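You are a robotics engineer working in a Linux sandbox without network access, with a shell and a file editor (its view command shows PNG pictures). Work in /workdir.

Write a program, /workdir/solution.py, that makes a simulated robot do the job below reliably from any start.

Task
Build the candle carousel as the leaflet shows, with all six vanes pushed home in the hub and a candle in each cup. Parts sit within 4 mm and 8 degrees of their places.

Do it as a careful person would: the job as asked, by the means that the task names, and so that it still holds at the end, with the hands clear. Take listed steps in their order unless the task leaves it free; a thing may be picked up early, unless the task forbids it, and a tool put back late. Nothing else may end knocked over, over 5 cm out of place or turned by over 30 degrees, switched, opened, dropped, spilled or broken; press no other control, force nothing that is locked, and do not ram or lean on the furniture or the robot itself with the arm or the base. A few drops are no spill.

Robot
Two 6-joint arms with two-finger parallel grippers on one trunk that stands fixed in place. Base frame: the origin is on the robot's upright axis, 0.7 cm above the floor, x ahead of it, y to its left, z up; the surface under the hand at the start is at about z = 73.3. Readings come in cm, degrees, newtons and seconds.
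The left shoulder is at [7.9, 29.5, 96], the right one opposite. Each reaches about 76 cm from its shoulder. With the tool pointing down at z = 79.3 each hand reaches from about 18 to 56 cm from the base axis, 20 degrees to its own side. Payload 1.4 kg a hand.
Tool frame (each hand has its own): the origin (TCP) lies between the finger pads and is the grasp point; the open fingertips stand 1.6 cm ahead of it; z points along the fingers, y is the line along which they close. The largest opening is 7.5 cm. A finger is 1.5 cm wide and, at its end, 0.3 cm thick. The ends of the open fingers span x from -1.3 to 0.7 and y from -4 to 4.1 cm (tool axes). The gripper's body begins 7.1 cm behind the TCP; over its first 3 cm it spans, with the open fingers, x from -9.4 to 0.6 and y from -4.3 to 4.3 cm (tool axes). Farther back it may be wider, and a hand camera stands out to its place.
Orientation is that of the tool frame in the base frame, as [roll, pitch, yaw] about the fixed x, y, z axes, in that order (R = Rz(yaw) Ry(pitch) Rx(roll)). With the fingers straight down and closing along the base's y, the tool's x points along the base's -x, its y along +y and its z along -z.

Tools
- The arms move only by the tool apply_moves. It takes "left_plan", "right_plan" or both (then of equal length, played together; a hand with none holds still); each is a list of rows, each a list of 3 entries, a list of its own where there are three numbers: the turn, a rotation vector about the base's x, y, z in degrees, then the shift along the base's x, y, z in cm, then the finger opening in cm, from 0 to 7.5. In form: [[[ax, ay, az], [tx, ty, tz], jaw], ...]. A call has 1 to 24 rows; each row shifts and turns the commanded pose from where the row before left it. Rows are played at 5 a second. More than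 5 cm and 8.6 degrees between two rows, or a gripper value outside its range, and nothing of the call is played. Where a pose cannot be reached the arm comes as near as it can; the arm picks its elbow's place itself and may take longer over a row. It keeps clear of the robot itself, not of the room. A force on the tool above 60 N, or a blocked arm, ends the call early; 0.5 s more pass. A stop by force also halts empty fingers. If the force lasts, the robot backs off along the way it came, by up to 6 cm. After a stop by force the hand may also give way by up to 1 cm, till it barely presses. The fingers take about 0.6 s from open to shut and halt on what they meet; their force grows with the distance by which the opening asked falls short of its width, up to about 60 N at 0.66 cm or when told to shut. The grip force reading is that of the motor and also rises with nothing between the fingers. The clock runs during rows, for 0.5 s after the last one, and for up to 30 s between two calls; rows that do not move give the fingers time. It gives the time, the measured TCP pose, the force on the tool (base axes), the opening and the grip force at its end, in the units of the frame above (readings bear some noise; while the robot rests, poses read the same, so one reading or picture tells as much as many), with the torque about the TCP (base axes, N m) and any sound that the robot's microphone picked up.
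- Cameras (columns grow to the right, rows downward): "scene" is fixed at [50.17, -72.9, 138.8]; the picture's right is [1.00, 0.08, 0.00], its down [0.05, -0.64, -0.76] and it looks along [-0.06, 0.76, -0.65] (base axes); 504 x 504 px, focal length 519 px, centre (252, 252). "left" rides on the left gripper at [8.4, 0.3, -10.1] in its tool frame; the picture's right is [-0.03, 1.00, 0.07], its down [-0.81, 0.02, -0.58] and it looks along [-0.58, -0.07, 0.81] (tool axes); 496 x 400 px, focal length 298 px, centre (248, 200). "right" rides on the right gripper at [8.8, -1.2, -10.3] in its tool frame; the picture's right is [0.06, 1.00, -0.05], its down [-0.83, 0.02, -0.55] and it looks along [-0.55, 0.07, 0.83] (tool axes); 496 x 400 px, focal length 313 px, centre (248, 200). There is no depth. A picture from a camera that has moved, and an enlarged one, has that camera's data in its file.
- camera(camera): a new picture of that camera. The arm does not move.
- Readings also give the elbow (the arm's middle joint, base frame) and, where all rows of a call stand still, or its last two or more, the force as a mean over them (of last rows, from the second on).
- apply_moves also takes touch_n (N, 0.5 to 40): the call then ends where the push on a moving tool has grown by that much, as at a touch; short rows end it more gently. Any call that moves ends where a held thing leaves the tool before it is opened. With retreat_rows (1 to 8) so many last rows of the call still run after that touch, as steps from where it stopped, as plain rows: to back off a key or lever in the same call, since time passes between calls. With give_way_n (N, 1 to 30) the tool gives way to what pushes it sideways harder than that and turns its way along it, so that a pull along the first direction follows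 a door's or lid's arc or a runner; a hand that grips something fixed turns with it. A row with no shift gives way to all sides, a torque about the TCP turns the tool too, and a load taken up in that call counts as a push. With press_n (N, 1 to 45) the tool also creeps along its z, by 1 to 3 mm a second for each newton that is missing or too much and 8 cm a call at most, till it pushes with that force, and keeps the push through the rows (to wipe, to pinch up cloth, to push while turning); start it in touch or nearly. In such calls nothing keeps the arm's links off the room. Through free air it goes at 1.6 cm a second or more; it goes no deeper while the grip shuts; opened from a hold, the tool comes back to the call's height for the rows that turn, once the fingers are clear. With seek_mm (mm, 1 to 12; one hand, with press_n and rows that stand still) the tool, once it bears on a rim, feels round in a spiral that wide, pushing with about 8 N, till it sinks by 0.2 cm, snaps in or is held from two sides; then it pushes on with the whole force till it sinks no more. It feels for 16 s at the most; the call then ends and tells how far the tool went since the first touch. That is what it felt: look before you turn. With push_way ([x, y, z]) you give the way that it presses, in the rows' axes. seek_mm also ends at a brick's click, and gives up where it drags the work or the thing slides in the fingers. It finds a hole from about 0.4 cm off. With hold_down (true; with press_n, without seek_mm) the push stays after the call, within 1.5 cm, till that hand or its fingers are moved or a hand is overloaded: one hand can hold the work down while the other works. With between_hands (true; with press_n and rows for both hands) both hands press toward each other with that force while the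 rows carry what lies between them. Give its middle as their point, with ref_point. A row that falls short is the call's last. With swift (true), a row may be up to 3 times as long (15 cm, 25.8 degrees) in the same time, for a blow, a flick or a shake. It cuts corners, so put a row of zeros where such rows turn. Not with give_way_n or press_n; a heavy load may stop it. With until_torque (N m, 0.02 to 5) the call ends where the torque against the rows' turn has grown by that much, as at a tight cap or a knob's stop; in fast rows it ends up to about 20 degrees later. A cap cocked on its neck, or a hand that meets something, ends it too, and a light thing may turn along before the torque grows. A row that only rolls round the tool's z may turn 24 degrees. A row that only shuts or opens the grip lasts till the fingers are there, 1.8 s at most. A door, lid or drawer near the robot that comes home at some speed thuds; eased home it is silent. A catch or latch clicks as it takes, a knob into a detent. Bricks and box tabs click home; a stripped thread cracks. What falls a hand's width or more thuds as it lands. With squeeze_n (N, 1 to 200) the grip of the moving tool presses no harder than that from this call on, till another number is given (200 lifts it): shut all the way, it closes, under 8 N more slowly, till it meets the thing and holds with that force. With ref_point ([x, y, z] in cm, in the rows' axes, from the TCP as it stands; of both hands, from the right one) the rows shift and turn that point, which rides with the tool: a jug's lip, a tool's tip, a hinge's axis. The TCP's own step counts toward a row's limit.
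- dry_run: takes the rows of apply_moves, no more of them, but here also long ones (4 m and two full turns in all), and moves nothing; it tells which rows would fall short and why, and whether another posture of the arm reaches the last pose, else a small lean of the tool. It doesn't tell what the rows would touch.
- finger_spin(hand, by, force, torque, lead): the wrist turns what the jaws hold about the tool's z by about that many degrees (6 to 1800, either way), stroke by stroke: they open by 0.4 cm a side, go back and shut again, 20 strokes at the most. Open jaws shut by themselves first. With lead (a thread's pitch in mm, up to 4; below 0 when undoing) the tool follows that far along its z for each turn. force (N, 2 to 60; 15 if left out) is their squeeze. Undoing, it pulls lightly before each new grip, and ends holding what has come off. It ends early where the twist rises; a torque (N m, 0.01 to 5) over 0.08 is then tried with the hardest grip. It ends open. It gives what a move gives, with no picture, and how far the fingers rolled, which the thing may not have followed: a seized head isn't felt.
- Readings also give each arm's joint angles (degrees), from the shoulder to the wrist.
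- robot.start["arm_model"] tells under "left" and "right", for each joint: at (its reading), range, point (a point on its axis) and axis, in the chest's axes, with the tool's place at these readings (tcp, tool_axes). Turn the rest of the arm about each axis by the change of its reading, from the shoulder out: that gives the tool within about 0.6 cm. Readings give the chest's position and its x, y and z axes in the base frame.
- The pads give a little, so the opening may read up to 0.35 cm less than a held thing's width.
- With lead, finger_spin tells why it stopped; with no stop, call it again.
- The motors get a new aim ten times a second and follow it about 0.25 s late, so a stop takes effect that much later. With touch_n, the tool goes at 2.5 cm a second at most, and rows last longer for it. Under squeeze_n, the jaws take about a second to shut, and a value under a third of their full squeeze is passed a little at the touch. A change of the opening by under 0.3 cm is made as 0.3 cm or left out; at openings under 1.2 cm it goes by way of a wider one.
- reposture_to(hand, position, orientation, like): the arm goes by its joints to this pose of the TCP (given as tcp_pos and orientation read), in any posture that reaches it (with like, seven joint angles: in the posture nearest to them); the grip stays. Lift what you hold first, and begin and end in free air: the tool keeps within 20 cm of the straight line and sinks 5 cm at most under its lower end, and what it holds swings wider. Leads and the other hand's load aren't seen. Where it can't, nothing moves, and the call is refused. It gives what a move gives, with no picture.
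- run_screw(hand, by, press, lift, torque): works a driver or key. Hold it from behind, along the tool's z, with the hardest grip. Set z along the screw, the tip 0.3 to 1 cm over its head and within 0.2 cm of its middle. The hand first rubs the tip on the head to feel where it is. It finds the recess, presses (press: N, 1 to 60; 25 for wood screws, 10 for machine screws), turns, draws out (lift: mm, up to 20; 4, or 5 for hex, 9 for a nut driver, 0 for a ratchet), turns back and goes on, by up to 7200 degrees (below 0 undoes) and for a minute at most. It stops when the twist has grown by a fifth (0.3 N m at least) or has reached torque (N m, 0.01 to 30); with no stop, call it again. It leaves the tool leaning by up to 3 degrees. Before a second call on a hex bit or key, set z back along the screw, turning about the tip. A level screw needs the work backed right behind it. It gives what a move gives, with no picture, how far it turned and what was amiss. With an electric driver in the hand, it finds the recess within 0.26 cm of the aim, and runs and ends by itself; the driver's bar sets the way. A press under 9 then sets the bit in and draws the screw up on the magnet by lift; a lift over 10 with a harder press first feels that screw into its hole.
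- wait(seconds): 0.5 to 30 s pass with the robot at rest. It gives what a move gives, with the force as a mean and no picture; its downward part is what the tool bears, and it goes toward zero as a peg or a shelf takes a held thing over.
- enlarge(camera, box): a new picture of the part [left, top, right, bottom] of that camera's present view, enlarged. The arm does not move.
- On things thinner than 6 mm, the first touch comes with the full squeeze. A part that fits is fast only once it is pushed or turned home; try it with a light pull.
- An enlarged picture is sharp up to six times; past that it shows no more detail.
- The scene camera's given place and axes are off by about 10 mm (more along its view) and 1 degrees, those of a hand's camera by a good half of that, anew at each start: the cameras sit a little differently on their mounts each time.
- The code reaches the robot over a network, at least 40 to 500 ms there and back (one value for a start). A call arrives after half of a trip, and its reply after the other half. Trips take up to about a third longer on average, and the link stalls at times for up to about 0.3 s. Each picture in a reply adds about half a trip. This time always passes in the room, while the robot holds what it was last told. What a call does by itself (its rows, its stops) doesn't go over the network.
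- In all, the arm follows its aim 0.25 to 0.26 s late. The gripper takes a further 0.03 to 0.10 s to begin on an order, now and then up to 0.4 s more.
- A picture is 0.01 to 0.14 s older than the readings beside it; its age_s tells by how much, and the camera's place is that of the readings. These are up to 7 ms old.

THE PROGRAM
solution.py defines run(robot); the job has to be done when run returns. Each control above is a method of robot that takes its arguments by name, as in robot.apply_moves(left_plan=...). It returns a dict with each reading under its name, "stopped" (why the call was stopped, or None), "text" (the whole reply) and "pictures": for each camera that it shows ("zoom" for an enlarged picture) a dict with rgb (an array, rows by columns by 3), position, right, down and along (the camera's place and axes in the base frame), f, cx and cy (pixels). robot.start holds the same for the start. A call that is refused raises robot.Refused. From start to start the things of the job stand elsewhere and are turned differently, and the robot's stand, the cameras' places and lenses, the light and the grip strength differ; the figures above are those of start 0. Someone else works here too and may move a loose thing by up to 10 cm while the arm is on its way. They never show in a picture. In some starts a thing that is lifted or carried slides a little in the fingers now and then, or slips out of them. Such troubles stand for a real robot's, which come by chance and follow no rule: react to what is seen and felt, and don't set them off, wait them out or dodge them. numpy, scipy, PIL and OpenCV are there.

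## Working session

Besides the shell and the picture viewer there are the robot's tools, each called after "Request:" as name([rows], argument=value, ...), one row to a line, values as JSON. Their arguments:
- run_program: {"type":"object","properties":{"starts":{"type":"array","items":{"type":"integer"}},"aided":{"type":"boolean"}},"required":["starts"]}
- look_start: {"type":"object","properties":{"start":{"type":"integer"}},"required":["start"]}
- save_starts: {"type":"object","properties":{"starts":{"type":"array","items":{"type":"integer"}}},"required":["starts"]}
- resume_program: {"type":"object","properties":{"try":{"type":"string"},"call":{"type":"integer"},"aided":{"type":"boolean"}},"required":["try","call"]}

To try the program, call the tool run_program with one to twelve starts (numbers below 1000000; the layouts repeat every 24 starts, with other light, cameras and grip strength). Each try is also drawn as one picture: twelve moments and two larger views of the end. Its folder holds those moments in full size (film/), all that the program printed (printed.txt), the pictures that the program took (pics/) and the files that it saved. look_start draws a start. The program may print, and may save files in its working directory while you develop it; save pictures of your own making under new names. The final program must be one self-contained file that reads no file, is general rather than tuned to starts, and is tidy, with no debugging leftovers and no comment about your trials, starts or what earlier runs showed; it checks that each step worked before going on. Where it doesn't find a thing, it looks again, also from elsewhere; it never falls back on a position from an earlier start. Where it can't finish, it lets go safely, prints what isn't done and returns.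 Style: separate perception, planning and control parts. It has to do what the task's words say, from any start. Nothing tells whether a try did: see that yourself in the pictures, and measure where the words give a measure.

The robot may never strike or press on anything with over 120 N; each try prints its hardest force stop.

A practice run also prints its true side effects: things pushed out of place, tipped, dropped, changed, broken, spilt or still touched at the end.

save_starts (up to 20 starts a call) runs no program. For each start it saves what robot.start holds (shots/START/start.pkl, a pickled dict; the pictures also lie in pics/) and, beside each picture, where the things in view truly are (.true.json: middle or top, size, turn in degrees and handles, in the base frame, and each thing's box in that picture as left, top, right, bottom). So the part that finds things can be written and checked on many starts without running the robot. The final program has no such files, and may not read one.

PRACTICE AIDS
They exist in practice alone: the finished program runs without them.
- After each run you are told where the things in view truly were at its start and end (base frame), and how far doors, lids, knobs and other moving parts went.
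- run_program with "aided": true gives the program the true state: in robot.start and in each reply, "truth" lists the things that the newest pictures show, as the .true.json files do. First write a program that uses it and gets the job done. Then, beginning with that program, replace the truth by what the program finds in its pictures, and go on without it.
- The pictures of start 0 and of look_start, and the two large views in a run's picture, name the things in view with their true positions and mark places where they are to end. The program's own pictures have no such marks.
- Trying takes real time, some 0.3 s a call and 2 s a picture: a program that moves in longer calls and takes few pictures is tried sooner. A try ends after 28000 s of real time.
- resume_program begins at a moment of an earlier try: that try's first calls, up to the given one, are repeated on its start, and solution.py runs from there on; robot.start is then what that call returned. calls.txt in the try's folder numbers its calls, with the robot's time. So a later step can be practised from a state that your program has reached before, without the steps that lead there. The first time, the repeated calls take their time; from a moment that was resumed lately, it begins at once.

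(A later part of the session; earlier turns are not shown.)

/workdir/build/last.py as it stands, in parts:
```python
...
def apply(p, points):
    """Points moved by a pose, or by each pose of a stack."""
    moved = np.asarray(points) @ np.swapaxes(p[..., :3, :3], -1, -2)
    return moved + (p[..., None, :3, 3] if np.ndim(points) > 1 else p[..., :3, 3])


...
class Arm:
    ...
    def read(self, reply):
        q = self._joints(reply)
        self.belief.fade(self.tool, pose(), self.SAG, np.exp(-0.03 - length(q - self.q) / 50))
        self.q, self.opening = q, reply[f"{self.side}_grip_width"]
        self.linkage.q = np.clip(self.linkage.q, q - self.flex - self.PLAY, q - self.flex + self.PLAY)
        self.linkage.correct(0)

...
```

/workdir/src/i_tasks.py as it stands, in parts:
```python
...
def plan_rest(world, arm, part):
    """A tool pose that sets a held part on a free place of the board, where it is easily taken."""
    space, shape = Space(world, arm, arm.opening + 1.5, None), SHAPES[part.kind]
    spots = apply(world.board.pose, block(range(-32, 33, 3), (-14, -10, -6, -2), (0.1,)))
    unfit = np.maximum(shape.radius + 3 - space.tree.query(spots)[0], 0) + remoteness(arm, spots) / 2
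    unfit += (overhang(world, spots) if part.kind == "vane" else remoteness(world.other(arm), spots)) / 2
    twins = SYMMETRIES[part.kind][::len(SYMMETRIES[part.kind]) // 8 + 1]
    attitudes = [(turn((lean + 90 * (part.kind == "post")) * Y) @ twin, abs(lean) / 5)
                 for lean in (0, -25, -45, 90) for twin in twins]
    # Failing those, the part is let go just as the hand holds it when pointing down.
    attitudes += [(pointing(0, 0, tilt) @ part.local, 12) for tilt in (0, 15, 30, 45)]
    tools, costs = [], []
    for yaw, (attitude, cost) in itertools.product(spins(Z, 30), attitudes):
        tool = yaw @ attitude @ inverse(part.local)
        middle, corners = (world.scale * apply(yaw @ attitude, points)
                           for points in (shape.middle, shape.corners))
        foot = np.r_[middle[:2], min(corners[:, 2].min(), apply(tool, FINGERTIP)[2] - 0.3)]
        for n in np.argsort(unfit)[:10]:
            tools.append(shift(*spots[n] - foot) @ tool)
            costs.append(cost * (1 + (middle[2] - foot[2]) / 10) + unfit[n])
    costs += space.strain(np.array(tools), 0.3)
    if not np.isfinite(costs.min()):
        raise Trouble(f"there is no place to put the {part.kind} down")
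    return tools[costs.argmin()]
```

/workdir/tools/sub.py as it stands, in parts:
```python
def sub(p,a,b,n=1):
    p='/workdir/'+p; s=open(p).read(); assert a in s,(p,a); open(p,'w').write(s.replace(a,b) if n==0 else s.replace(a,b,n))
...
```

```bash
cd /workdir && cat src/a_geom.py src/b_shapes.py src/c_kit.py
```

```text
import heapq
import itertools
from contextlib import suppress
from dataclasses import dataclass, replace
from functools import cache, cached_property, lru_cache, partial

import cv2
import numpy as np
from scipy.linalg import block_diag
from scipy.sparse.csgraph import dijkstra
from scipy.spatial import ConvexHull, cKDTree
from scipy.spatial.transform import Rotation

# ----------------------------------------------------------------------------------------
# Geometry. Lengths are in cm and angles in degrees; a pose is a 4 x 4 matrix.
# ----------------------------------------------------------------------------------------

X, Y, Z = np.eye(3)


def unit(v):
    v = np.asarray(v, float)
    return v / np.maximum(np.linalg.norm(v, axis=-1, keepdims=True), 1e-12)


def length(v):
    return np.linalg.norm(v, axis=-1)


def wrap(angle, period=360.0):
    return (angle + period / 2) % period - period / 2


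def skew(v):
    return np.array([[0, -v[2], v[1]], [v[2], 0, -v[0]], [-v[1], v[0], 0]])


def rot(vector):
    """Rotation matrix of a rotation vector."""
    vector = np.radians(vector)
    angle = max(np.sqrt(vector @ vector), 1e-9)
    k = skew(vector / angle)
    return np.eye(3) + np.sin(angle) * k + (1 - np.cos(angle)) * k @ k


def rotvec(matrix):
    return Rotation.from_matrix(matrix[..., :3, :3]).as_rotvec(degrees=True)


def pose(rotation=None, position=(0, 0, 0)):
    out = np.eye(4)
    if rotation is not None:
        out[:3, :3] = rotation
    out[:3, 3] = position
    return out


def shift(x=0.0, y=0.0, z=0.0):
    return pose(None, (x, y, z))


def turn(vector, about=(0, 0, 0)):
    """Pose that turns by a rotation vector about a point."""
    r = rot(vector)
    return pose(r, np.asarray(about) - r @ about)


def inverse(p):
    return np.linalg.inv(p)


def apply(p, points):
    """Points moved by a pose, or by each pose of a stack."""
    moved = np.asarray(points) @ np.swapaxes(p[..., :3, :3], -1, -2)
    return moved + (p[..., None, :3, 3] if np.ndim(points) > 1 else p[..., :3, 3])


def heading(v):
    return np.degrees(np.arctan2(v[..., 1], v[..., 0]))


def level(angle):
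    """Level unit vector with the given heading."""
    a = np.radians(angle)
    return np.stack([np.cos(a), np.sin(a), np.zeros_like(a)], -1)


def angle_between(a, b):
    return np.degrees(np.arccos(np.clip(np.sum(unit(a) * unit(b), -1), -1, 1)))


def nudge(p, step):
    """Shift a pose by step[:3] and turn it about its own origin by step[3:], in outer axes."""
    return pose(rot(step[3:]) @ p[:3, :3], p[:3, 3] + step[:3])


def gap(a, b):
    """The nudge that takes pose a to pose b."""
    return np.r_[b[:3, 3] - a[:3, 3], rotvec(b[:3, :3] @ a[:3, :3].T)]


def between(a, b, share):
    return nudge(a, gap(a, b) * share)


def spun_like(p, other):
    """A pose turned about its own z to agree with a similar one."""
    return p @ turn(rotvec(inverse(p) @ other) * Z)


def carry(arm, axes=np.eye(3)):
    """Matrix that restates a nudge for a point at the given arm, and then in other axes."""
    return np.block([[axes, -axes @ np.radians(skew(arm))], [np.zeros((3, 3)), axes]])


def pointing(position, yaw=0.0, tilt=0.0):
    """Tool pose with the fingers down, then raised by `tilt` toward the heading `yaw`."""
    return pose(rot(yaw * Z) @ rot((180 - tilt) * Y), position)


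class Kinematics:
    """Closed-form kinematics of one arm. Joints: pan, shoulder, elbow, pitch, roll, spin."""

    def __init__(self, model, chest):
        points, axes = np.array(model["point"]), np.array(model["axis"])
        at, limits = np.array(model["at"]), np.array(model["range"])
        wrist = points[5] + axes[5] * ((points[6] - points[5]) @ axes[5])
        forearm = points[4] - points[3]
        outward = np.cross(axes[1], Z)
        self.shoulder = np.r_[points[0, :2], points[1, 2]] + chest
        self.offset = (points[1] - points[0]) @ outward
        self.upper = length(points[3] - points[1])
        self.fore = length(forearm)
        self.link = length(wrist - points[4])
        self.bend = at[1] + at[3] - np.degrees(np.arctan2(forearm @ outward, forearm[2]))
        self.wrist_in_tool = np.array(model["tool_axes"]) @ (wrist - model["tcp"])
        self.limits = np.array([[-110, 110], limits[1], [self.bend, limits[3, 1]], limits[4],
                                limits[5] - 90, limits[6]])

    def chain(self, q):
        """Shoulder, elbow, forearm's root, pitch joint, wrist and its motor, and the tool's pose."""
        q = np.radians(np.asarray(q, float))[..., None]
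        out = np.cos(q[..., 0, :]) * X + np.sin(q[..., 0, :]) * Y
        side = np.cross(Z, out)

        def along(angle):
            return np.sin(angle) * out + np.cos(angle) * Z

        shoulder = self.shoulder + self.offset * out
        elbow = shoulder + self.upper * along(q[..., 1, :])
        pitch = elbow + self.fore * along(q[..., 1, :] + q[..., 2, :] - np.radians(self.bend))
        root = pitch - self.fore * np.cos(np.radians(self.bend)) * along(q[..., 1:3, :].sum(-2))
        link = along(q[..., 1:4, :].sum(-2))
        wrist = pitch + self.link * link
        z = np.cos(q[..., 4, :]) * link + np.sin(q[..., 4, :]) * side
        neutral = np.cross(side, link)
        x = np.cos(q[..., 5, :]) * neutral + np.sin(q[..., 5, :]) * np.cross(z, neutral)
        tool = np.zeros(z.shape[:-1] + (4, 4))
        tool[..., :3, :3] = np.stack([x, np.cross(z, x), z], -1)
        tool[..., :3, 3] = wrist - tool[..., :3, :3] @ self.wrist_in_tool
        tool[..., 3, 3] = 1
        return shoulder, elbow, root, pitch, wrist, wrist - 6.5 * neutral, tool

    def forward(self, q):
        return self.chain(q)[-1]

    def jacobian(self, q, point=(0, 0, 0)):
        """The nudge of a point of the tool for one degree of each joint."""
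        here, *others = self.forward(q + np.vstack([np.zeros(6), 0.01 * np.eye(6)])) @ shift(*point)
        return np.array([gap(here, other) for other in others]).T / 0.01

    def solve(self, tool):
        """Joint angles for tool poses; out of reach, the elbow comes out beyond its limit."""
        x, z = tool[..., :3, 0], tool[..., :3, 2]
        wrist = tool[..., :3, 3] + tool[..., :3, :3] @ self.wrist_in_tool - self.shoulder
        pan = heading(wrist)
        out, side = level(pan), level(pan + 90)
        link_angle = np.arctan2(-np.sum(z * out, -1), -z[..., 2]) + np.pi
        link = np.sin(link_angle)[..., None] * out + np.cos(link_angle)[..., None] * Z
        neutral = np.cross(side, link)
        spin = np.arctan2(np.sum(x * np.cross(z, neutral), -1), np.sum(x * neutral, -1))
        reach = np.sum(wrist * out, -1) - self.offset - self.link * np.sin(link_angle)
        rise = wrist[..., 2] - self.link * np.cos(link_angle)
        cosine = (reach**2 + rise**2 - self.upper**2 - self.fore**2) / (2 * self.upper * self.fore)
        elbow = np.arccos(np.clip(cosine, -1, 1)) - np.sqrt(2 * np.maximum(cosine - 1, 0))
        shoulder = np.arctan2(reach, rise) - np.arctan2(
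            self.fore * np.sin(elbow), self.upper + self.fore * np.cos(elbow))
        elbow = elbow + np.radians(self.bend)
        roll = np.arcsin(np.clip(np.sum(z * side, -1), -1, 1))
        return np.degrees(np.stack(
            [np.radians(pan), shoulder, elbow, link_angle - shoulder - elbow, roll, spin], -1))

    def room(self, q):
        """Each joint's distance from its nearer limit."""
        return np.minimum(q - self.limits[:, 0], self.limits[:, 1] - q)


# ----------------------------------------------------------------------------------------
# Models: the shapes of the kit's parts and of the hand.
# ----------------------------------------------------------------------------------------

PLAIN, WOOD, WAX, RED, GREEN, WHITE, BRASS, BROWN, GREY = range(9)


def spaced(a, b, step):
    """Evenly spaced points between two points, the ends left out."""
    a, b = np.asarray(a, float), np.asarray(b, float)
    n = max(1, int(round(length(b - a) / step)))
    return a + (b - a) * ((np.arange(n) + 0.5) / n)[:, None]


def block(*values):
    return np.array(list(itertools.product(*values)), float)


def thinned(points, step):
    return points[np.unique(np.round(points / step), axis=0, return_index=True)[1]]


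class Shape:
    """A union of convex solids, with the edges that a camera can see on it."""

    def __init__(self, step=0.25):
        self.step = step
        self.edges = np.zeros((0, 14))  # point, direction, two face normals, crease flag, paint
        self.flanks = np.zeros((0, 7))  # axis point, radius, normal (radial, axial), paint
        self.planes = np.zeros((0, 4))
        self.firsts = []
        self.triangles = []
        self.corners = np.zeros((0, 3))
        self.middle, self.radius = np.zeros(3), 0.0

    def _add_edges(self, points, *rest):
        columns = [np.broadcast_to(c, (len(points), np.shape(c)[-1])) for c in rest]
        self.edges = np.vstack([self.edges, np.hstack([points] + columns)])

    def solid(self, corners):
        """Add a convex solid that hides and obstructs, but has no edges to be matched."""
        hull = ConvexHull(corners)
        self.firsts.append(len(self.planes))
        self.planes = np.vstack([self.planes, np.unique(hull.equations.round(5), axis=0)])
        self.triangles += list(hull.points[hull.simplices])
        self.corners = np.vstack([self.corners, hull.points[hull.vertices]])
        self.middle = (self.corners.min(0) + self.corners.max(0)) / 2
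        self.radius = length(self.corners - self.middle).max()
        return self

    def faceted(self, corners, paint, creases=True):
        hull = ConvexHull(corners)
        for a, others in enumerate(hull.neighbors):
            for b in others[others > a]:
                na, nb = hull.equations[a, :3], hull.equations[b, :3]
                if na @ nb < 0.999:
                    p, q = hull.points[np.intersect1d(hull.simplices[a], hull.simplices[b])]
                    self._add_edges(spaced(p, q, self.step), unit(q - p), na, nb,
                                    [creases and na @ nb < 0.3], [paint])
        return self.solid(corners)

    def turned(self, profile, paint, at=(0, 0, 0), creases=()):
        """Add a body of revolution; the profile lists (radius, height) from the bottom up."""
        profile = np.array([(0, profile[0][1]), *profile, (0, profile[-1][1])], float)
        normals = unit(np.diff(profile, axis=0))[:, ::-1] * (1, -1)
        for i, (r, z) in enumerate(profile[1:-1]):
            count = max(8, int(2 * np.pi * r / self.step))
            out = level(np.arange(count) * 360 / count)
            na, nb = (n[0] * out + n[1] * Z for n in normals[i:i + 2])
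            self._add_edges(at + r * out + z * Z, np.cross(Z, out), na, nb, [i in creases], [paint])
        ring = level(np.arange(0, 360, 15 if profile[:, 0].max() > 3 else 36))
        for a, b, normal in zip(profile, profile[1:], normals):
            if normal[0] > 0.1:
                self.solid(np.vstack([at + r * ring + z * Z for r, z in (a, b)]))
                rows = [[*(at + z * Z), r, *normal, paint] for r, z in spaced(a, b, self.step)]
                self.flanks = np.vstack([self.flanks, rows])
        return self

    def mark(self, line, *normals, paint=PLAIN):
        """Add a visible line on one face, such as the rim of a hole, or between two faces."""
        for p, q in zip(line, line[1:]):
            self._add_edges(spaced(p, q, self.step), unit(q - p), normals[0], normals[-1],
                            [True], [paint])
        return self

    def hole(self, at, radius):
        return self.mark(at + radius * level(np.arange(0, 361, 20)), Z)

    @cached_property
    def cloud(self):
        """Points all over the surface."""
        points = [self.corners]
        for triangle in self.triangles:
            n = int(length(triangle - triangle[[1, 2, 0]]).max() / 0.4) + 1
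            a, b = np.triu_indices(n + 1)
            points.append(np.c_[a, b - a, n - b] @ triangle / n)
        return thinned(np.vstack(points), 0.4)

    def outline(self, eye):
        """Visible edge points, their directions, outward normals (0 at creases) and paints."""
        e = self.edges
        sight = unit(eye - e[:, :3])
        a, b = np.sum(sight * e[:, 6:9], 1), np.sum(sight * e[:, 9:12], 1)
        rim = a * b < 0
        keep = rim | ((np.minimum(a, b) > 0.15) & (e[:, 12] > 0))
        found = [np.c_[e[:, :6], (e[:, 6:9] + e[:, 9:12]) * rim[:, None], e[:, 13]][keep]]
        f = self.flanks
        sight = eye - f[:, :3]
        cosine = (f[:, 3] - f[:, 5] / f[:, 4] * sight[:, 2]) / (length(sight[:, :2]) + 1e-9)
        seen = np.abs(cosine) < 0.98
        f, azimuth, spread = f[seen], heading(sight[seen]), np.degrees(np.arccos(cosine[seen]))
        for out in (level(azimuth + spread), level(azimuth - spread)):
            found.append(np.c_[f[:, :3] + f[:, 3:4] * out, f[:, 4:5] * Z - f[:, 5:6] * out,
                               f[:, 4:5] * out + f[:, 5:6] * Z, f[:, 6]])
        found = np.vstack(found)
        found = found[~self.hides(found[:, :3], eye)]
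        return found[:, :3], found[:, 3:6], found[:, 6:9], found[:, 9].astype(int)

    def hides(self, points, eye, grow=-0.015):
        """Which points have this shape between them and the eye."""
        start = points + 0.25 * unit(eye - points)
        a = (start @ self.planes[:, :3].T + self.planes[:, 3] - grow).astype(np.float32)
        slope = (self.planes @ np.r_[eye, 1] - grow).astype(np.float32) - a + np.float32(1e-7)
        share = -a / slope
        enter = np.maximum.reduceat(np.where(slope < 0, share, 0), self.firsts, axis=1)
        leave = np.minimum.reduceat(np.where(slope > 0, share, 1), self.firsts, axis=1)
        return (np.maximum(enter, 0) < np.minimum(leave, 1)).any(1)

    def distance(self, points):
        """A lower bound on the distance of points from the shape, negative inside it."""
        outside = points @ self.planes[:, :3].T + self.planes[:, 3]
        return np.maximum.reduceat(outside, self.firsts, axis=-1).min(-1)


# The kit at unit size. Every part's z is up as it is built in; a vane's x runs from its tenon.
PLATE_TOP, PIN_TOP, CUP_TOP, CUP_FLOOR = 1.72, 3.3, 3.07, 1.97
CUPS = block((-5.01, 5.01), (-5.98, 5.98), (0,))
POST_SPACING = 6.935
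POST_SHOULDERS, POST_TOP = (1.26, 14.75), 16.05
TURNTABLE_REST, SHAFT_TOP = 2.04, 18.66
BRIDGE_THICKNESS = 1.15
HUB_FLAT, HUB_THICKNESS, HUB_BORE = 2.5, 2.26, 2.11
TENON = 1.225
BOARD_THICKNESS, TABLE_EDGE = 0.85, -28.0


def board_shape():
    """The board with its post holder and vane rests, the table, and room for the leaflet."""
    shape = Shape(1.5).faceted(block((-40.44, 40.44), (-17.8, 12.05), (-BOARD_THICKNESS, 0)), PLAIN)
    shape.step = 0.6
    shape.faceted(block((-36.59, -27.92), (5.26, 8.34), (0, 1.55)), BROWN, creases=False)
    for at in block((17.13, 31.1), (-11.49, -2.83, 5.82), (0,)):
        shape.faceted(at + block((-2.8, 2.8), (-0.41, 0.41), (0, 1.37)), BROWN, creases=False)
    table = block((-150, 150), (-150, 150), (-20, -BOARD_THICKNESS))
    leaflet = np.vstack([block((-31, 24), (18, 45), (4,)), block((-31, 24), (28,), (26,))])
    return shape.solid(table).solid(leaflet)


def base_shape():
    shape = Shape(1.0).turned([(9.61, 0), (9.61, 1.5), (9.4, PLATE_TOP)], BROWN)
    shape.step = 0.3
    shape.turned([(0.29, PLATE_TOP), (0.29, 3.15), (0.15, PIN_TOP)], PLAIN)
    for cup in CUPS:
        shape.turned([(1.74, 1.92), (1.74, 1.97), (1.138, 1.97), (1.138, CUP_TOP)], BRASS, cup, [3])
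        shape.hole(cup + (CUP_TOP - 0.08) * Z, 0.882)
    for x in (-POST_SPACING, POST_SPACING):
        shape.hole((x, 0, PLATE_TOP - 0.07), 0.44)
    return shape


def turntable_shape():
    shape = Shape(0.3).turned([(4.445, 0), (4.445, 1.51)], WHITE, creases=[1])
    shape.turned([(0.72, 1.51), (0.72, 10.4), (0.28, 10.79)], WOOD)
    shape.turned([(0.282, 10.79), (0.282, 18.5), (0.14, SHAFT_TOP)], BRASS)
    for angle in (90, 210, 330):
        shape.turned([(1.095, 2.18), (0.03, 6.44)], GREEN, 2.987 * level(angle))
    return shape


def candle_shape():
    return Shape(0.15).turned([(0.77, 0), (0.87, 0.1), (0.87, 4.79), (0.42, 5.25)], WAX)


def post_shape():
    low, high = POST_SHOULDERS
    shape = Shape(0.25).turned(
        [(0.82, low), (0.82, 2.41), (0.605, 2.78), (0.79, 3.25), (0.615, 3.61), (0.806, 7.93),
         (0.65, 12.41), (0.81, 12.95), (0.64, 13.4), (0.82, 13.9), (0.82, high)], RED)
    shape.step = 0.15
    shape.turned([(0.32, 0), (0.44, 0.12), (0.44, low)], WOOD)
    return shape.turned([(0.44, high), (0.44, POST_TOP - 0.12), (0.32, POST_TOP)], WOOD)


def bridge_shape():
    shape = Shape().faceted(block((-8.28, 8.28), (-1.245, 1.245), (0, BRIDGE_THICKNESS)), GREEN)
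    for x in (-POST_SPACING, POST_SPACING):
        shape.hole((x, 0, BRIDGE_THICKNESS - 0.08), 0.453)
    return shape.hole((0, 0, BRIDGE_THICKNESS - 0.13), 0.341)


def hub_shape():
    ring = level(np.arange(30, 360, 60)) * HUB_FLAT / np.cos(np.pi / 6)
    shape = Shape(0.15).faceted(np.vstack([ring, ring + HUB_THICKNESS * Z]), RED)
    shape.turned([(0.683, HUB_THICKNESS), (0.683, 3.43), (0.783, 3.83), (0.24, 4.66)], WOOD)
    socket = block((HUB_FLAT - 0.08,), (-0.427, 0.427), (-0.295, 0.295))[[0, 1, 3, 2, 0]]
    for angle in range(0, 360, 60):
        shape.mark((socket + HUB_THICKNESS / 2 * Z) @ rot(angle * Z).T, level(angle))
    return shape


def vane_shape():
    shape = Shape(0.2).faceted(np.vstack([block((0,), (-0.32, 0.32), (-0.2, 0.2)), block(
        (0.12, TENON), (-0.42, 0.42), (-0.295, 0.295))]), WOOD)
    shape.faceted(block((TENON, 7.51), (-0.53, 0.53), (-0.46, 0.46)), WOOD)
    blade = np.vstack([block((x,), (-w, w), (-0.06, 0.06))
                       for x, w in ((4.08, 1.08), (10.275, 2.135), (11.24, 1.165))])
    return shape.faceted(blade @ rot(27 * X).T, WOOD, creases=False)


SHAPES = {"board": board_shape(), "base": base_shape(), "turntable": turntable_shape(),
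          "candle": candle_shape(), "post": post_shape(), "bridge": bridge_shape(),
          "hub": hub_shape(), "vane": vane_shape()}


# A finger in the tool's frame: for each z, the x of its back edge and the y of its two faces.
FINGER = np.array([(-6.1, -7.7, 0.36, 2.38), (-5.0, -6.63, 0.31, 2.35), (-1.0, -3.06, 0.12, 0.74),
                   (1.55, -0.58, 0.0, 0.31), (1.68, -0.4, 0.0, 0.25)])
FINGER_FRONT, FINGERTIP = 0.61, 1.68 * Z


def finger_edges(opening, side):
    """A finger's inner back, inner front and outer front edges, from the root to the tip."""
    z, back, inner, outer = FINGER.T
    front = np.full(len(z), FINGER_FRONT)
    return [np.c_[x, side * (y + opening / 2), z]
            for x, y in ((back, inner), (0.49 - 0.025 * z, inner), (front, outer))]


@lru_cache(64)
def hand_shape(opening):
    shape = Shape(0.2).solid(block((-9.4, 0.9), (-6, 6), (-17, -5.9)))
    for side in (1, -1):
        back, front, outer = finger_edges(opening, side)
        for rows in (slice(0, 3), slice(2, 5)):
            shape.solid(np.vstack([back[rows], front[rows], outer[rows]]))
        shape.mark(back, -side * Y, side * Y - X, paint=GREY)
        shape.mark(outer, X, side * Y - X, paint=GREY).mark(front[1:3], X, -side * Y)
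        shape.mark(np.array([back[-1], front[-1], outer[-1]]), X, Z, paint=GREY)
    return shape


@lru_cache(64)
def hand_balls(opening):
    """Balls (centre and radius) that stand for the gripper when clearances are checked."""
    balls = []
    for side, z in itertools.product((1, -1), (1.6, 1.1, 0.5, -0.2, -1, -2, -3, -4, -5)):
        back, inner, outer = (np.interp(z, FINGER[:, 0], column) for column in FINGER.T[1:])
        radius = (outer - inner) / 2
        count = int((FINGER_FRONT - back) / (0.4 + radius)) + 2
        balls += [(x, side * (opening / 2 + inner + radius), z, radius)
                  for x in np.linspace(back + radius, FINGER_FRONT - radius, count)]
    balls += [(*at, 1.7) for at in block((-8, -5.6, -3.2, -0.8), (-3.3, -1.1, 1.1, 3.3), (-7.9,))]
    balls += [(-4.4, 0, z, 3.8) for z in (-11, -14, -17)]
    return np.array(balls)
```

```bash
cd /workdir && cat > /tmp/e.py <<'E'
exec(open('/workdir/tools/sub.py').read())
sub('src/i_tasks.py','''(world.scale * apply(yaw @ attitude, points)
''','''(apply(yaw @ attitude, world.scale * points)
''')
E
python /tmp/e.py; cat src/d_view.py src/e_fit.py src/f_belief.py
```

```text
# ----------------------------------------------------------------------------------------
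# Perception: pictures, fitting shapes to them, and one joint estimate of where things are.
# ----------------------------------------------------------------------------------------

# Each paint's hue and its leeway, then its least and greatest saturation.
PAINTS = {PLAIN: (0, 181, 0, 1), WOOD: (40, 26, 0.1, 0.75), WAX: (42, 24, 0.35, 1),
          RED: (3, 24, 0.42, 1), GREEN: (125, 55, 0.1, 1), WHITE: (0, 181, 0, 0.3),
          BRASS: (42, 24, 0.2, 1), BROWN: (20, 40, 0.05, 1), GREY: (0, 181, 0, 0.3)}


class View:
    """One picture with its lens; the camera's pose is kept elsewhere."""

    def __init__(self, picture):
        self.rgb = picture["rgb"]
        self.f = picture["f"]
        self.centre = np.array([picture["cx"], picture["cy"]]) - 0.5
        self.size = np.array(self.rgb.shape[1::-1])
        levels = cv2.GaussianBlur(self.rgb.astype(np.float32), (0, 0), 0.9)
        around = cv2.GaussianBlur(levels, (0, 0), 4) + 20
        gx, gy = (cv2.Scharr(levels, -1, i, 1 - i) / (32 * around) for i in (1, 0))
        gx, gy = (cv2.transform(g, 1.6 * np.eye(3) - 1 / 3) for g in (gx, gy))
        self.tensor = cv2.merge([cv2.transform(g, np.ones((1, 3)))
                                 for g in (gx * gx, gx * gy, gy * gy)])
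        hue, saturation, _ = cv2.split(cv2.cvtColor(levels, cv2.COLOR_RGB2HSV))
        by_hue = sum((abs(wrap(np.arange(361) - middle)) < leeway) << paint
                     for paint, (middle, leeway, _, _) in PAINTS.items())
        by_saturation = sum((abs(np.linspace(0, 1, 101) - (low + high) / 2) <= (high - low) / 2)
                            << paint for paint, (_, _, low, high) in PAINTS.items())
        self.paints = np.uint16(by_hue[np.int16(hue)] & by_saturation[np.int16(saturation * 100)])

    @cached_property
    def halved(self):
        cx, cy = (self.centre + 0.5) / 2
        rgb = cv2.resize(self.rgb, None, fx=0.5, fy=0.5, interpolation=cv2.INTER_AREA)
        return View({"rgb": rgb, "f": self.f / 2, "cx": cx, "cy": cy})

    def pixels(self, points):
        return self.centre + self.f * points[..., :2] / np.maximum(points[..., 2:], 0.5)

    def rays(self, pixels):
        return np.c_[(pixels - self.centre) / self.f, np.ones(len(pixels))]

    def shows(self, pixels, border=3):
        return np.all((pixels > border) & (pixels < self.size - 1 - border), -1)

    def contrast(self, pixels, normals):
        """Strength of the edges across the given normals; pixels is a 2-d array of points."""
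        t = cv2.remap(self.tensor, np.float32(pixels), None, cv2.INTER_LINEAR)
        nx, ny = np.moveaxis(np.float32(normals), -1, 0)
        across = t[..., 0] * nx * nx + 2 * t[..., 1] * nx * ny + t[..., 2] * ny * ny
        return np.sqrt(np.abs(across)) - np.sqrt(np.abs(t[..., 0] + t[..., 2] - across))

    def painted(self, pixels, paint):
        """A weight that is low where the colour can't be the given paint."""
        flags = cv2.remap(self.paints, np.float32(pixels), None, cv2.INTER_NEAREST)
        return np.float32([0.2, 1])[(flags >> np.uint16(paint)) & 1]

    def likeness(self, pixels, normals, paint):
        """How much the picture looks like the border of something with the given paint."""
        c = np.maximum(self.contrast(pixels, normals), 0)
        return c / (c + 0.04) * self.painted(pixels - 2.5 * normals, paint)

    def edges_near(self, pixels, normals, paint, reach):
        """Offsets and strengths of the edges met along each normal."""
        steps = np.arange(-reach - 1, reach + 2.0)
        line = pixels[:, None] + steps[:, None] * normals[:, None]
        aside = (normals[:, ::-1] * (1, -1))[:, None]
        c = sum(self.contrast(line + k * aside, normals[:, None]) for k in (-1.3, 0, 1.3)) / 3
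        before, here, after = c[:, :-2], c[:, 1:-1], c[:, 2:]
        peak = (here > before) & (here >= after) & (here > 0.008)
        offsets = steps[1:-1] + peak * 0.5 * (after - before) / (2 * here - before - after + 1e-9)
        inside = self.painted(line[:, 1:-1] - 2.5 * normals[:, None], paint[:, None])
        return offsets, peak * here / (np.abs(here) + 0.04) * inside

    def seeds(self, paint, step, reach):
        """Pixels on a grid that have the given paint and a strong edge within reach."""
        strong = np.uint8(self.tensor[..., 0] + self.tensor[..., 2] > 0.04**2)
        near = cv2.dilate(strong, np.ones((2 * reach + 1,) * 2))
        return step * np.argwhere(((self.paints >> paint) & near)[::step, ::step])[:, ::-1]


def camera_pose(picture):
    return pose(np.array([picture[k] for k in ("right", "down", "along")]).T, picture["position"])


@dataclass
class Fit:
    """Where a shape lies before a camera, and how well the picture bears that out."""
    relative: np.ndarray
    information: np.ndarray
    pull: np.ndarray
    quality: float
    wholeness: float
    support: int
    surprise: float

    @property
    def merit(self):
        return self.quality * min(1.0, 0.8 + self.support / 300) - 0.004 * self.surprise

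    @property
    def credit(self):
        """A stricter merit, for fits that come out of a wide search."""
        return min(self.merit, self.wholeness)


def all_round(scores, normals):
    """A mean of scores along an outline that is high only if it is so on every side."""
    weights = np.maximum(level(np.arange(0, 360, 60))[:, :2] @ normals.T, 0)**4 + 0.01
    return np.prod((weights / weights.sum(1, keepdims=True)) @ scores, 0)**(1 / 6)


class Matcher:
    """Aligns a shape's outline with the edges of a view.

    The seven unknowns are a nudge of the pose, in camera axes, and the change of size.
    `hidden` tells which points, in camera coordinates, other things cover."""

    def __init__(self, view, shape, relative, scale, spread, hidden=None):
        self.view, self.shape, self.hidden = view, shape, hidden
        self.relative, self.scale = relative, scale
        self.spread = spread + 1e-8 * np.eye(7)
        self.stiffness = np.linalg.inv(self.spread)

    def visible(self, change, most):
        """The part of the shape's outline that the view should show."""
        relative, scale = nudge(self.relative, change[:6]), self.scale + change[6]
        outline = self.shape.outline(inverse(relative)[:3, 3] / scale)
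        points = apply(relative, scale * outline[0])
        keep = np.flatnonzero(self.view.shows(self.view.pixels(points)) & (points[:, 2] > 2))
        keep = keep[::len(keep) // (2 * most) + 1]
        if self.hidden and len(keep):
            keep = keep[~self.hidden(points[keep])]
        return [column[keep[::len(keep) // most + 1]] for column in outline]

    def trace(self, change, outline):
        """Outline pixels, their normals, paints, depths and slopes against the unknowns."""
        relative, scale = nudge(self.relative, change[:6]), self.scale + change[6]
        arms, along, outward = (column @ relative[:3, :3].T for column in outline[:3])
        points = scale * arms + relative[:3, 3]
        pixels = self.view.pixels(points)
        normals = unit(self.view.pixels(points + 0.01 * along) - pixels)[:, ::-1] * (1, -1)
        normals[np.sum(normals * (self.view.pixels(points + 0.01 * outward) - pixels), 1) < 0] *= -1
        depth = points[:, 2:]
        slope = np.c_[normals, -np.sum(normals * points[:, :2] / depth, 1)] * self.view.f / depth
        slopes = np.c_[slope, np.radians(np.cross(scale * arms, slope)), np.sum(slope * arms, 1)]
        return pixels, normals, outline[3] * outward.any(1), depth[:, 0], slopes

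    def slides(self, change, count):
        """Starting values that slide the whole outline onto strong edges."""
        pixels, normals, paint, depth, _ = self.trace(change, self.visible(change, 120))
        if len(pixels) < 12:
            return []
        f, relative = self.view.f, nudge(self.relative, change[:6])
        ray = self.view.rays(pixels).mean(0)
        slope = np.c_[np.eye(2), -ray[:2]] * f / depth.mean()
        arm = ray * depth.mean() - relative[:3, 3]
        slopes = np.c_[slope, np.radians(np.cross(arm, slope)), slope @ arm / self.scale]
        spread = slopes @ self.spread @ slopes.T + np.eye(2)
        reach = np.minimum(3.5 * np.sqrt(np.diag(spread)), 130)
        if reach.max() < 6:
            return [change]
        step = max(1.5, reach.max() / 40)
        grid = np.stack(np.meshgrid(*(np.arange(-r, r, step) for r in reach)), -1)
        shifts = grid.reshape(-1, 2)
        score = self.view.likeness(pixels[:, None] + shifts, normals[:, None], paint[:, None])
        score = cv2.GaussianBlur(score.mean(0).reshape(grid.shape[:2]), (0, 0), 1.0)
        peak = (score == cv2.dilate(score, np.ones((5, 5)))).ravel()
        weighted = shifts @ np.linalg.inv(spread)
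        score = score.ravel() * peak * np.exp(-0.02 * np.sum(weighted * shifts, 1))
        best = [i for i in np.argsort(-score)[:count] if score[i] > 0.6 * score.max()]
        return [change + self.spread @ slopes.T @ weighted[i] for i in best] + [change]

    def refine(self, change, blurs):
        outline = self.visible(change, 150)
        for blur in (*blurs, 2, 1.3):
            if blur == 2:
                outline = self.visible(change, 400)
            pixels, normals, paint, depth, slopes = self.trace(change, outline)
            if len(pixels) < 12:
                return None
            offsets, strength = self.view.edges_near(pixels, normals, paint, int(2.5 * blur) + 2)
            noise = np.maximum(0.4 * blur, 0.012 * self.view.f / depth)
            trust = min(1.0, 80 / len(pixels)) / noise**2
            # Blur makes a whole outline look a little swollen or shrunk; that is allowed for.
            swelling = (paint != PLAIN) * (0.4 + 0.008 * self.view.f / depth)
            expected = np.zeros((len(pixels), 1))
            for width in (blur, blur, 0.8 * blur, 0.7 * blur):
                pull = strength * np.exp(-0.5 * ((offsets - expected) / width)**2)
                chosen, weights = offsets[np.arange(len(pixels)), pull.argmax(1)], pull.max(1) * trust
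                swollen = weights * swelling / (1 + weights @ swelling**2)
                weighted = slopes.T * weights - np.outer(slopes.T @ (weights * swelling), swollen)
                information = weighted @ slopes
                step = np.linalg.solve(information + self.stiffness,
                                       weighted @ chosen - self.stiffness @ change)
                expected = (slopes @ step + swelling * (swollen @ (chosen - slopes @ step)))[:, None]
            change = change + step
        near = np.abs(offsets - expected) < np.maximum(1.2, 3 * noise)[:, None]
        found = np.minimum((strength * near).max(1) / 0.35, 1)
        return Fit(nudge(self.relative, change[:6]), information,
                   (information + self.stiffness) @ change, found.mean(), all_round(found, normals),
                   len(pixels), change @ self.stiffness @ change)

    def best(self, good=0.8):
        """The best fit, or None if too little is in view."""
        fits = []
        for change in self.slides(np.zeros(7), 3):
            for blurs in ((3,), (14, 8, 5, 3)):
                if max((fit.merit for fit in fits), default=0) < good:
                    fits += filter(None, [self.refine(change, blurs)])
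        return max(fits, key=lambda fit: fit.merit, default=None)

    def scores(self, shifts):
        """How well the outline matches the picture after each of many shifts in space."""
        outline = self.visible(np.zeros(7), 60)
        if len(outline[0]) < 12:
            return np.zeros(len(shifts))
        _, normals, paint, _, _ = self.trace(np.zeros(7), outline)
        points = np.float32(apply(self.relative, self.scale * outline[0]))[:, None]
        return np.concatenate([
            all_round(self.view.likeness(self.view.pixels(points + some), normals[:, None],
                                         paint[:, None]), normals)
            for some in np.array_split(np.float32(shifts), len(shifts) // 5000 + 1)])


class Frame:
    """A camera, a tool or a part, placed in its parent's frame."""

    def __init__(self, kind, parent, local):
        self.kind, self.parent, self.local = kind, parent, local
        self.slot = None
        self.astray = False

    @property
    def pose(self):
        return self.parent.pose @ self.local if self.parent else self.local

    def slopes(self):
        """The nudge of the local pose for each of this frame's unknowns."""
        return np.eye(6)

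    def correct(self, step):
        self.local = nudge(self.local, step)


class Linkage(Frame):
    """An arm's end; its unknowns are the offsets of the joints' readings."""

    def __init__(self, parent, kinematics, q):
        super().__init__("linkage", parent, kinematics.forward(q))
        self.kinematics, self.q, self.offsets = kinematics, q, np.zeros(6)

    def slopes(self):
        return self.kinematics.jacobian(self.q + self.offsets)

    def correct(self, step):
        self.offsets = self.offsets + step
        self.local = self.kinematics.forward(self.q + self.offsets)


class Belief:
    """A Kalman filter over the kit's size and the poses of all frames."""

    def __init__(self):
        self.scale = 1.0
        self.spread = np.array([[0.03**2]])
        self.frames = []

    def add(self, frame, doubt):
        frame.slot = slice(len(self.spread), len(self.spread) + 6)
        self.spread = np.pad(self.spread, (0, 6))
        self.frames.append(frame)
        self.loosen(frame, doubt)
        return frame

    def remove(self, frame):
        self.spread = np.delete(np.delete(self.spread, frame.slot, 0), frame.slot, 1)
        self.frames.remove(frame)
        for i, each in enumerate(self.frames):
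            each.slot = slice(1 + 6 * i, 7 + 6 * i)

    def loosen(self, frame, doubt, about=None):
        """Add doubt in the parent's axes, for shifts and for turns about a point of the parent."""
        root = carry(np.zeros(3) if about is None else frame.local[:3, 3] - about) * doubt
        self.spread[frame.slot, frame.slot] += root @ root.T

    def fade(self, frame, local, doubt, keep=0.0):
        """Draw a frame toward the given local pose, keeping a share of what was known."""
        frame.local = between(local, frame.local, keep)
        self.spread[frame.slot] *= keep
        self.spread[:, frame.slot] *= keep
        self.loosen(frame, np.sqrt(1 - keep**2) * np.array(doubt))

    def slopes(self, frame, seen_from):
        """Slopes, against all unknowns, of a frame's nudge in another's axes and of the size."""
        slopes = np.zeros((7, len(self.spread)))
        slopes[6, 0] = frame.kind != "tool"
        point, axes = frame.pose[:3, 3], seen_from.pose[:3, :3]
        for link, sign in ((frame, 1), (seen_from, -1)):
            while link:
                outer = link.parent.pose[:3, :3] if link.parent else np.eye(3)
                restate = carry((point - link.pose[:3, 3]) @ outer, axes.T @ outer)
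                slopes[:6, link.slot] += sign * restate @ link.slopes()
                link = link.parent
        return slopes

    def relation(self, frame, seen_from):
        """A frame's pose in another frame, and the spread of that pose and of its size."""
        slopes = self.slopes(frame, seen_from)
        return inverse(seen_from.pose) @ frame.pose, slopes @ self.spread @ slopes.T

    def attach(self, frame, parent):
        """From now on the frame moves with the new parent."""
        change = np.eye(len(self.spread))
        change[frame.slot] = self.slopes(frame, parent)[:6]
        self.spread = change @ self.spread @ change.T
        frame.local, frame.parent = inverse(parent.pose) @ frame.pose, parent

    def absorb(self, frame, seen_from, information, pull, noise=0):
        """Take in a finding on a frame's pose in another frame, given in information form;
        `noise` is the spread of further errors that the finding knows nothing of."""
        slopes = self.slopes(frame, seen_from)
        shared = self.spread @ slopes.T
        gain = shared @ np.linalg.inv(np.eye(7) + information @ (slopes @ shared + noise))
        step = gain @ pull
        spread = self.spread - gain @ information @ shared.T
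        self.spread = (spread + spread.T) / 2
        self.scale += step[0]
        for each in self.frames:
            each.correct(step[each.slot])
```

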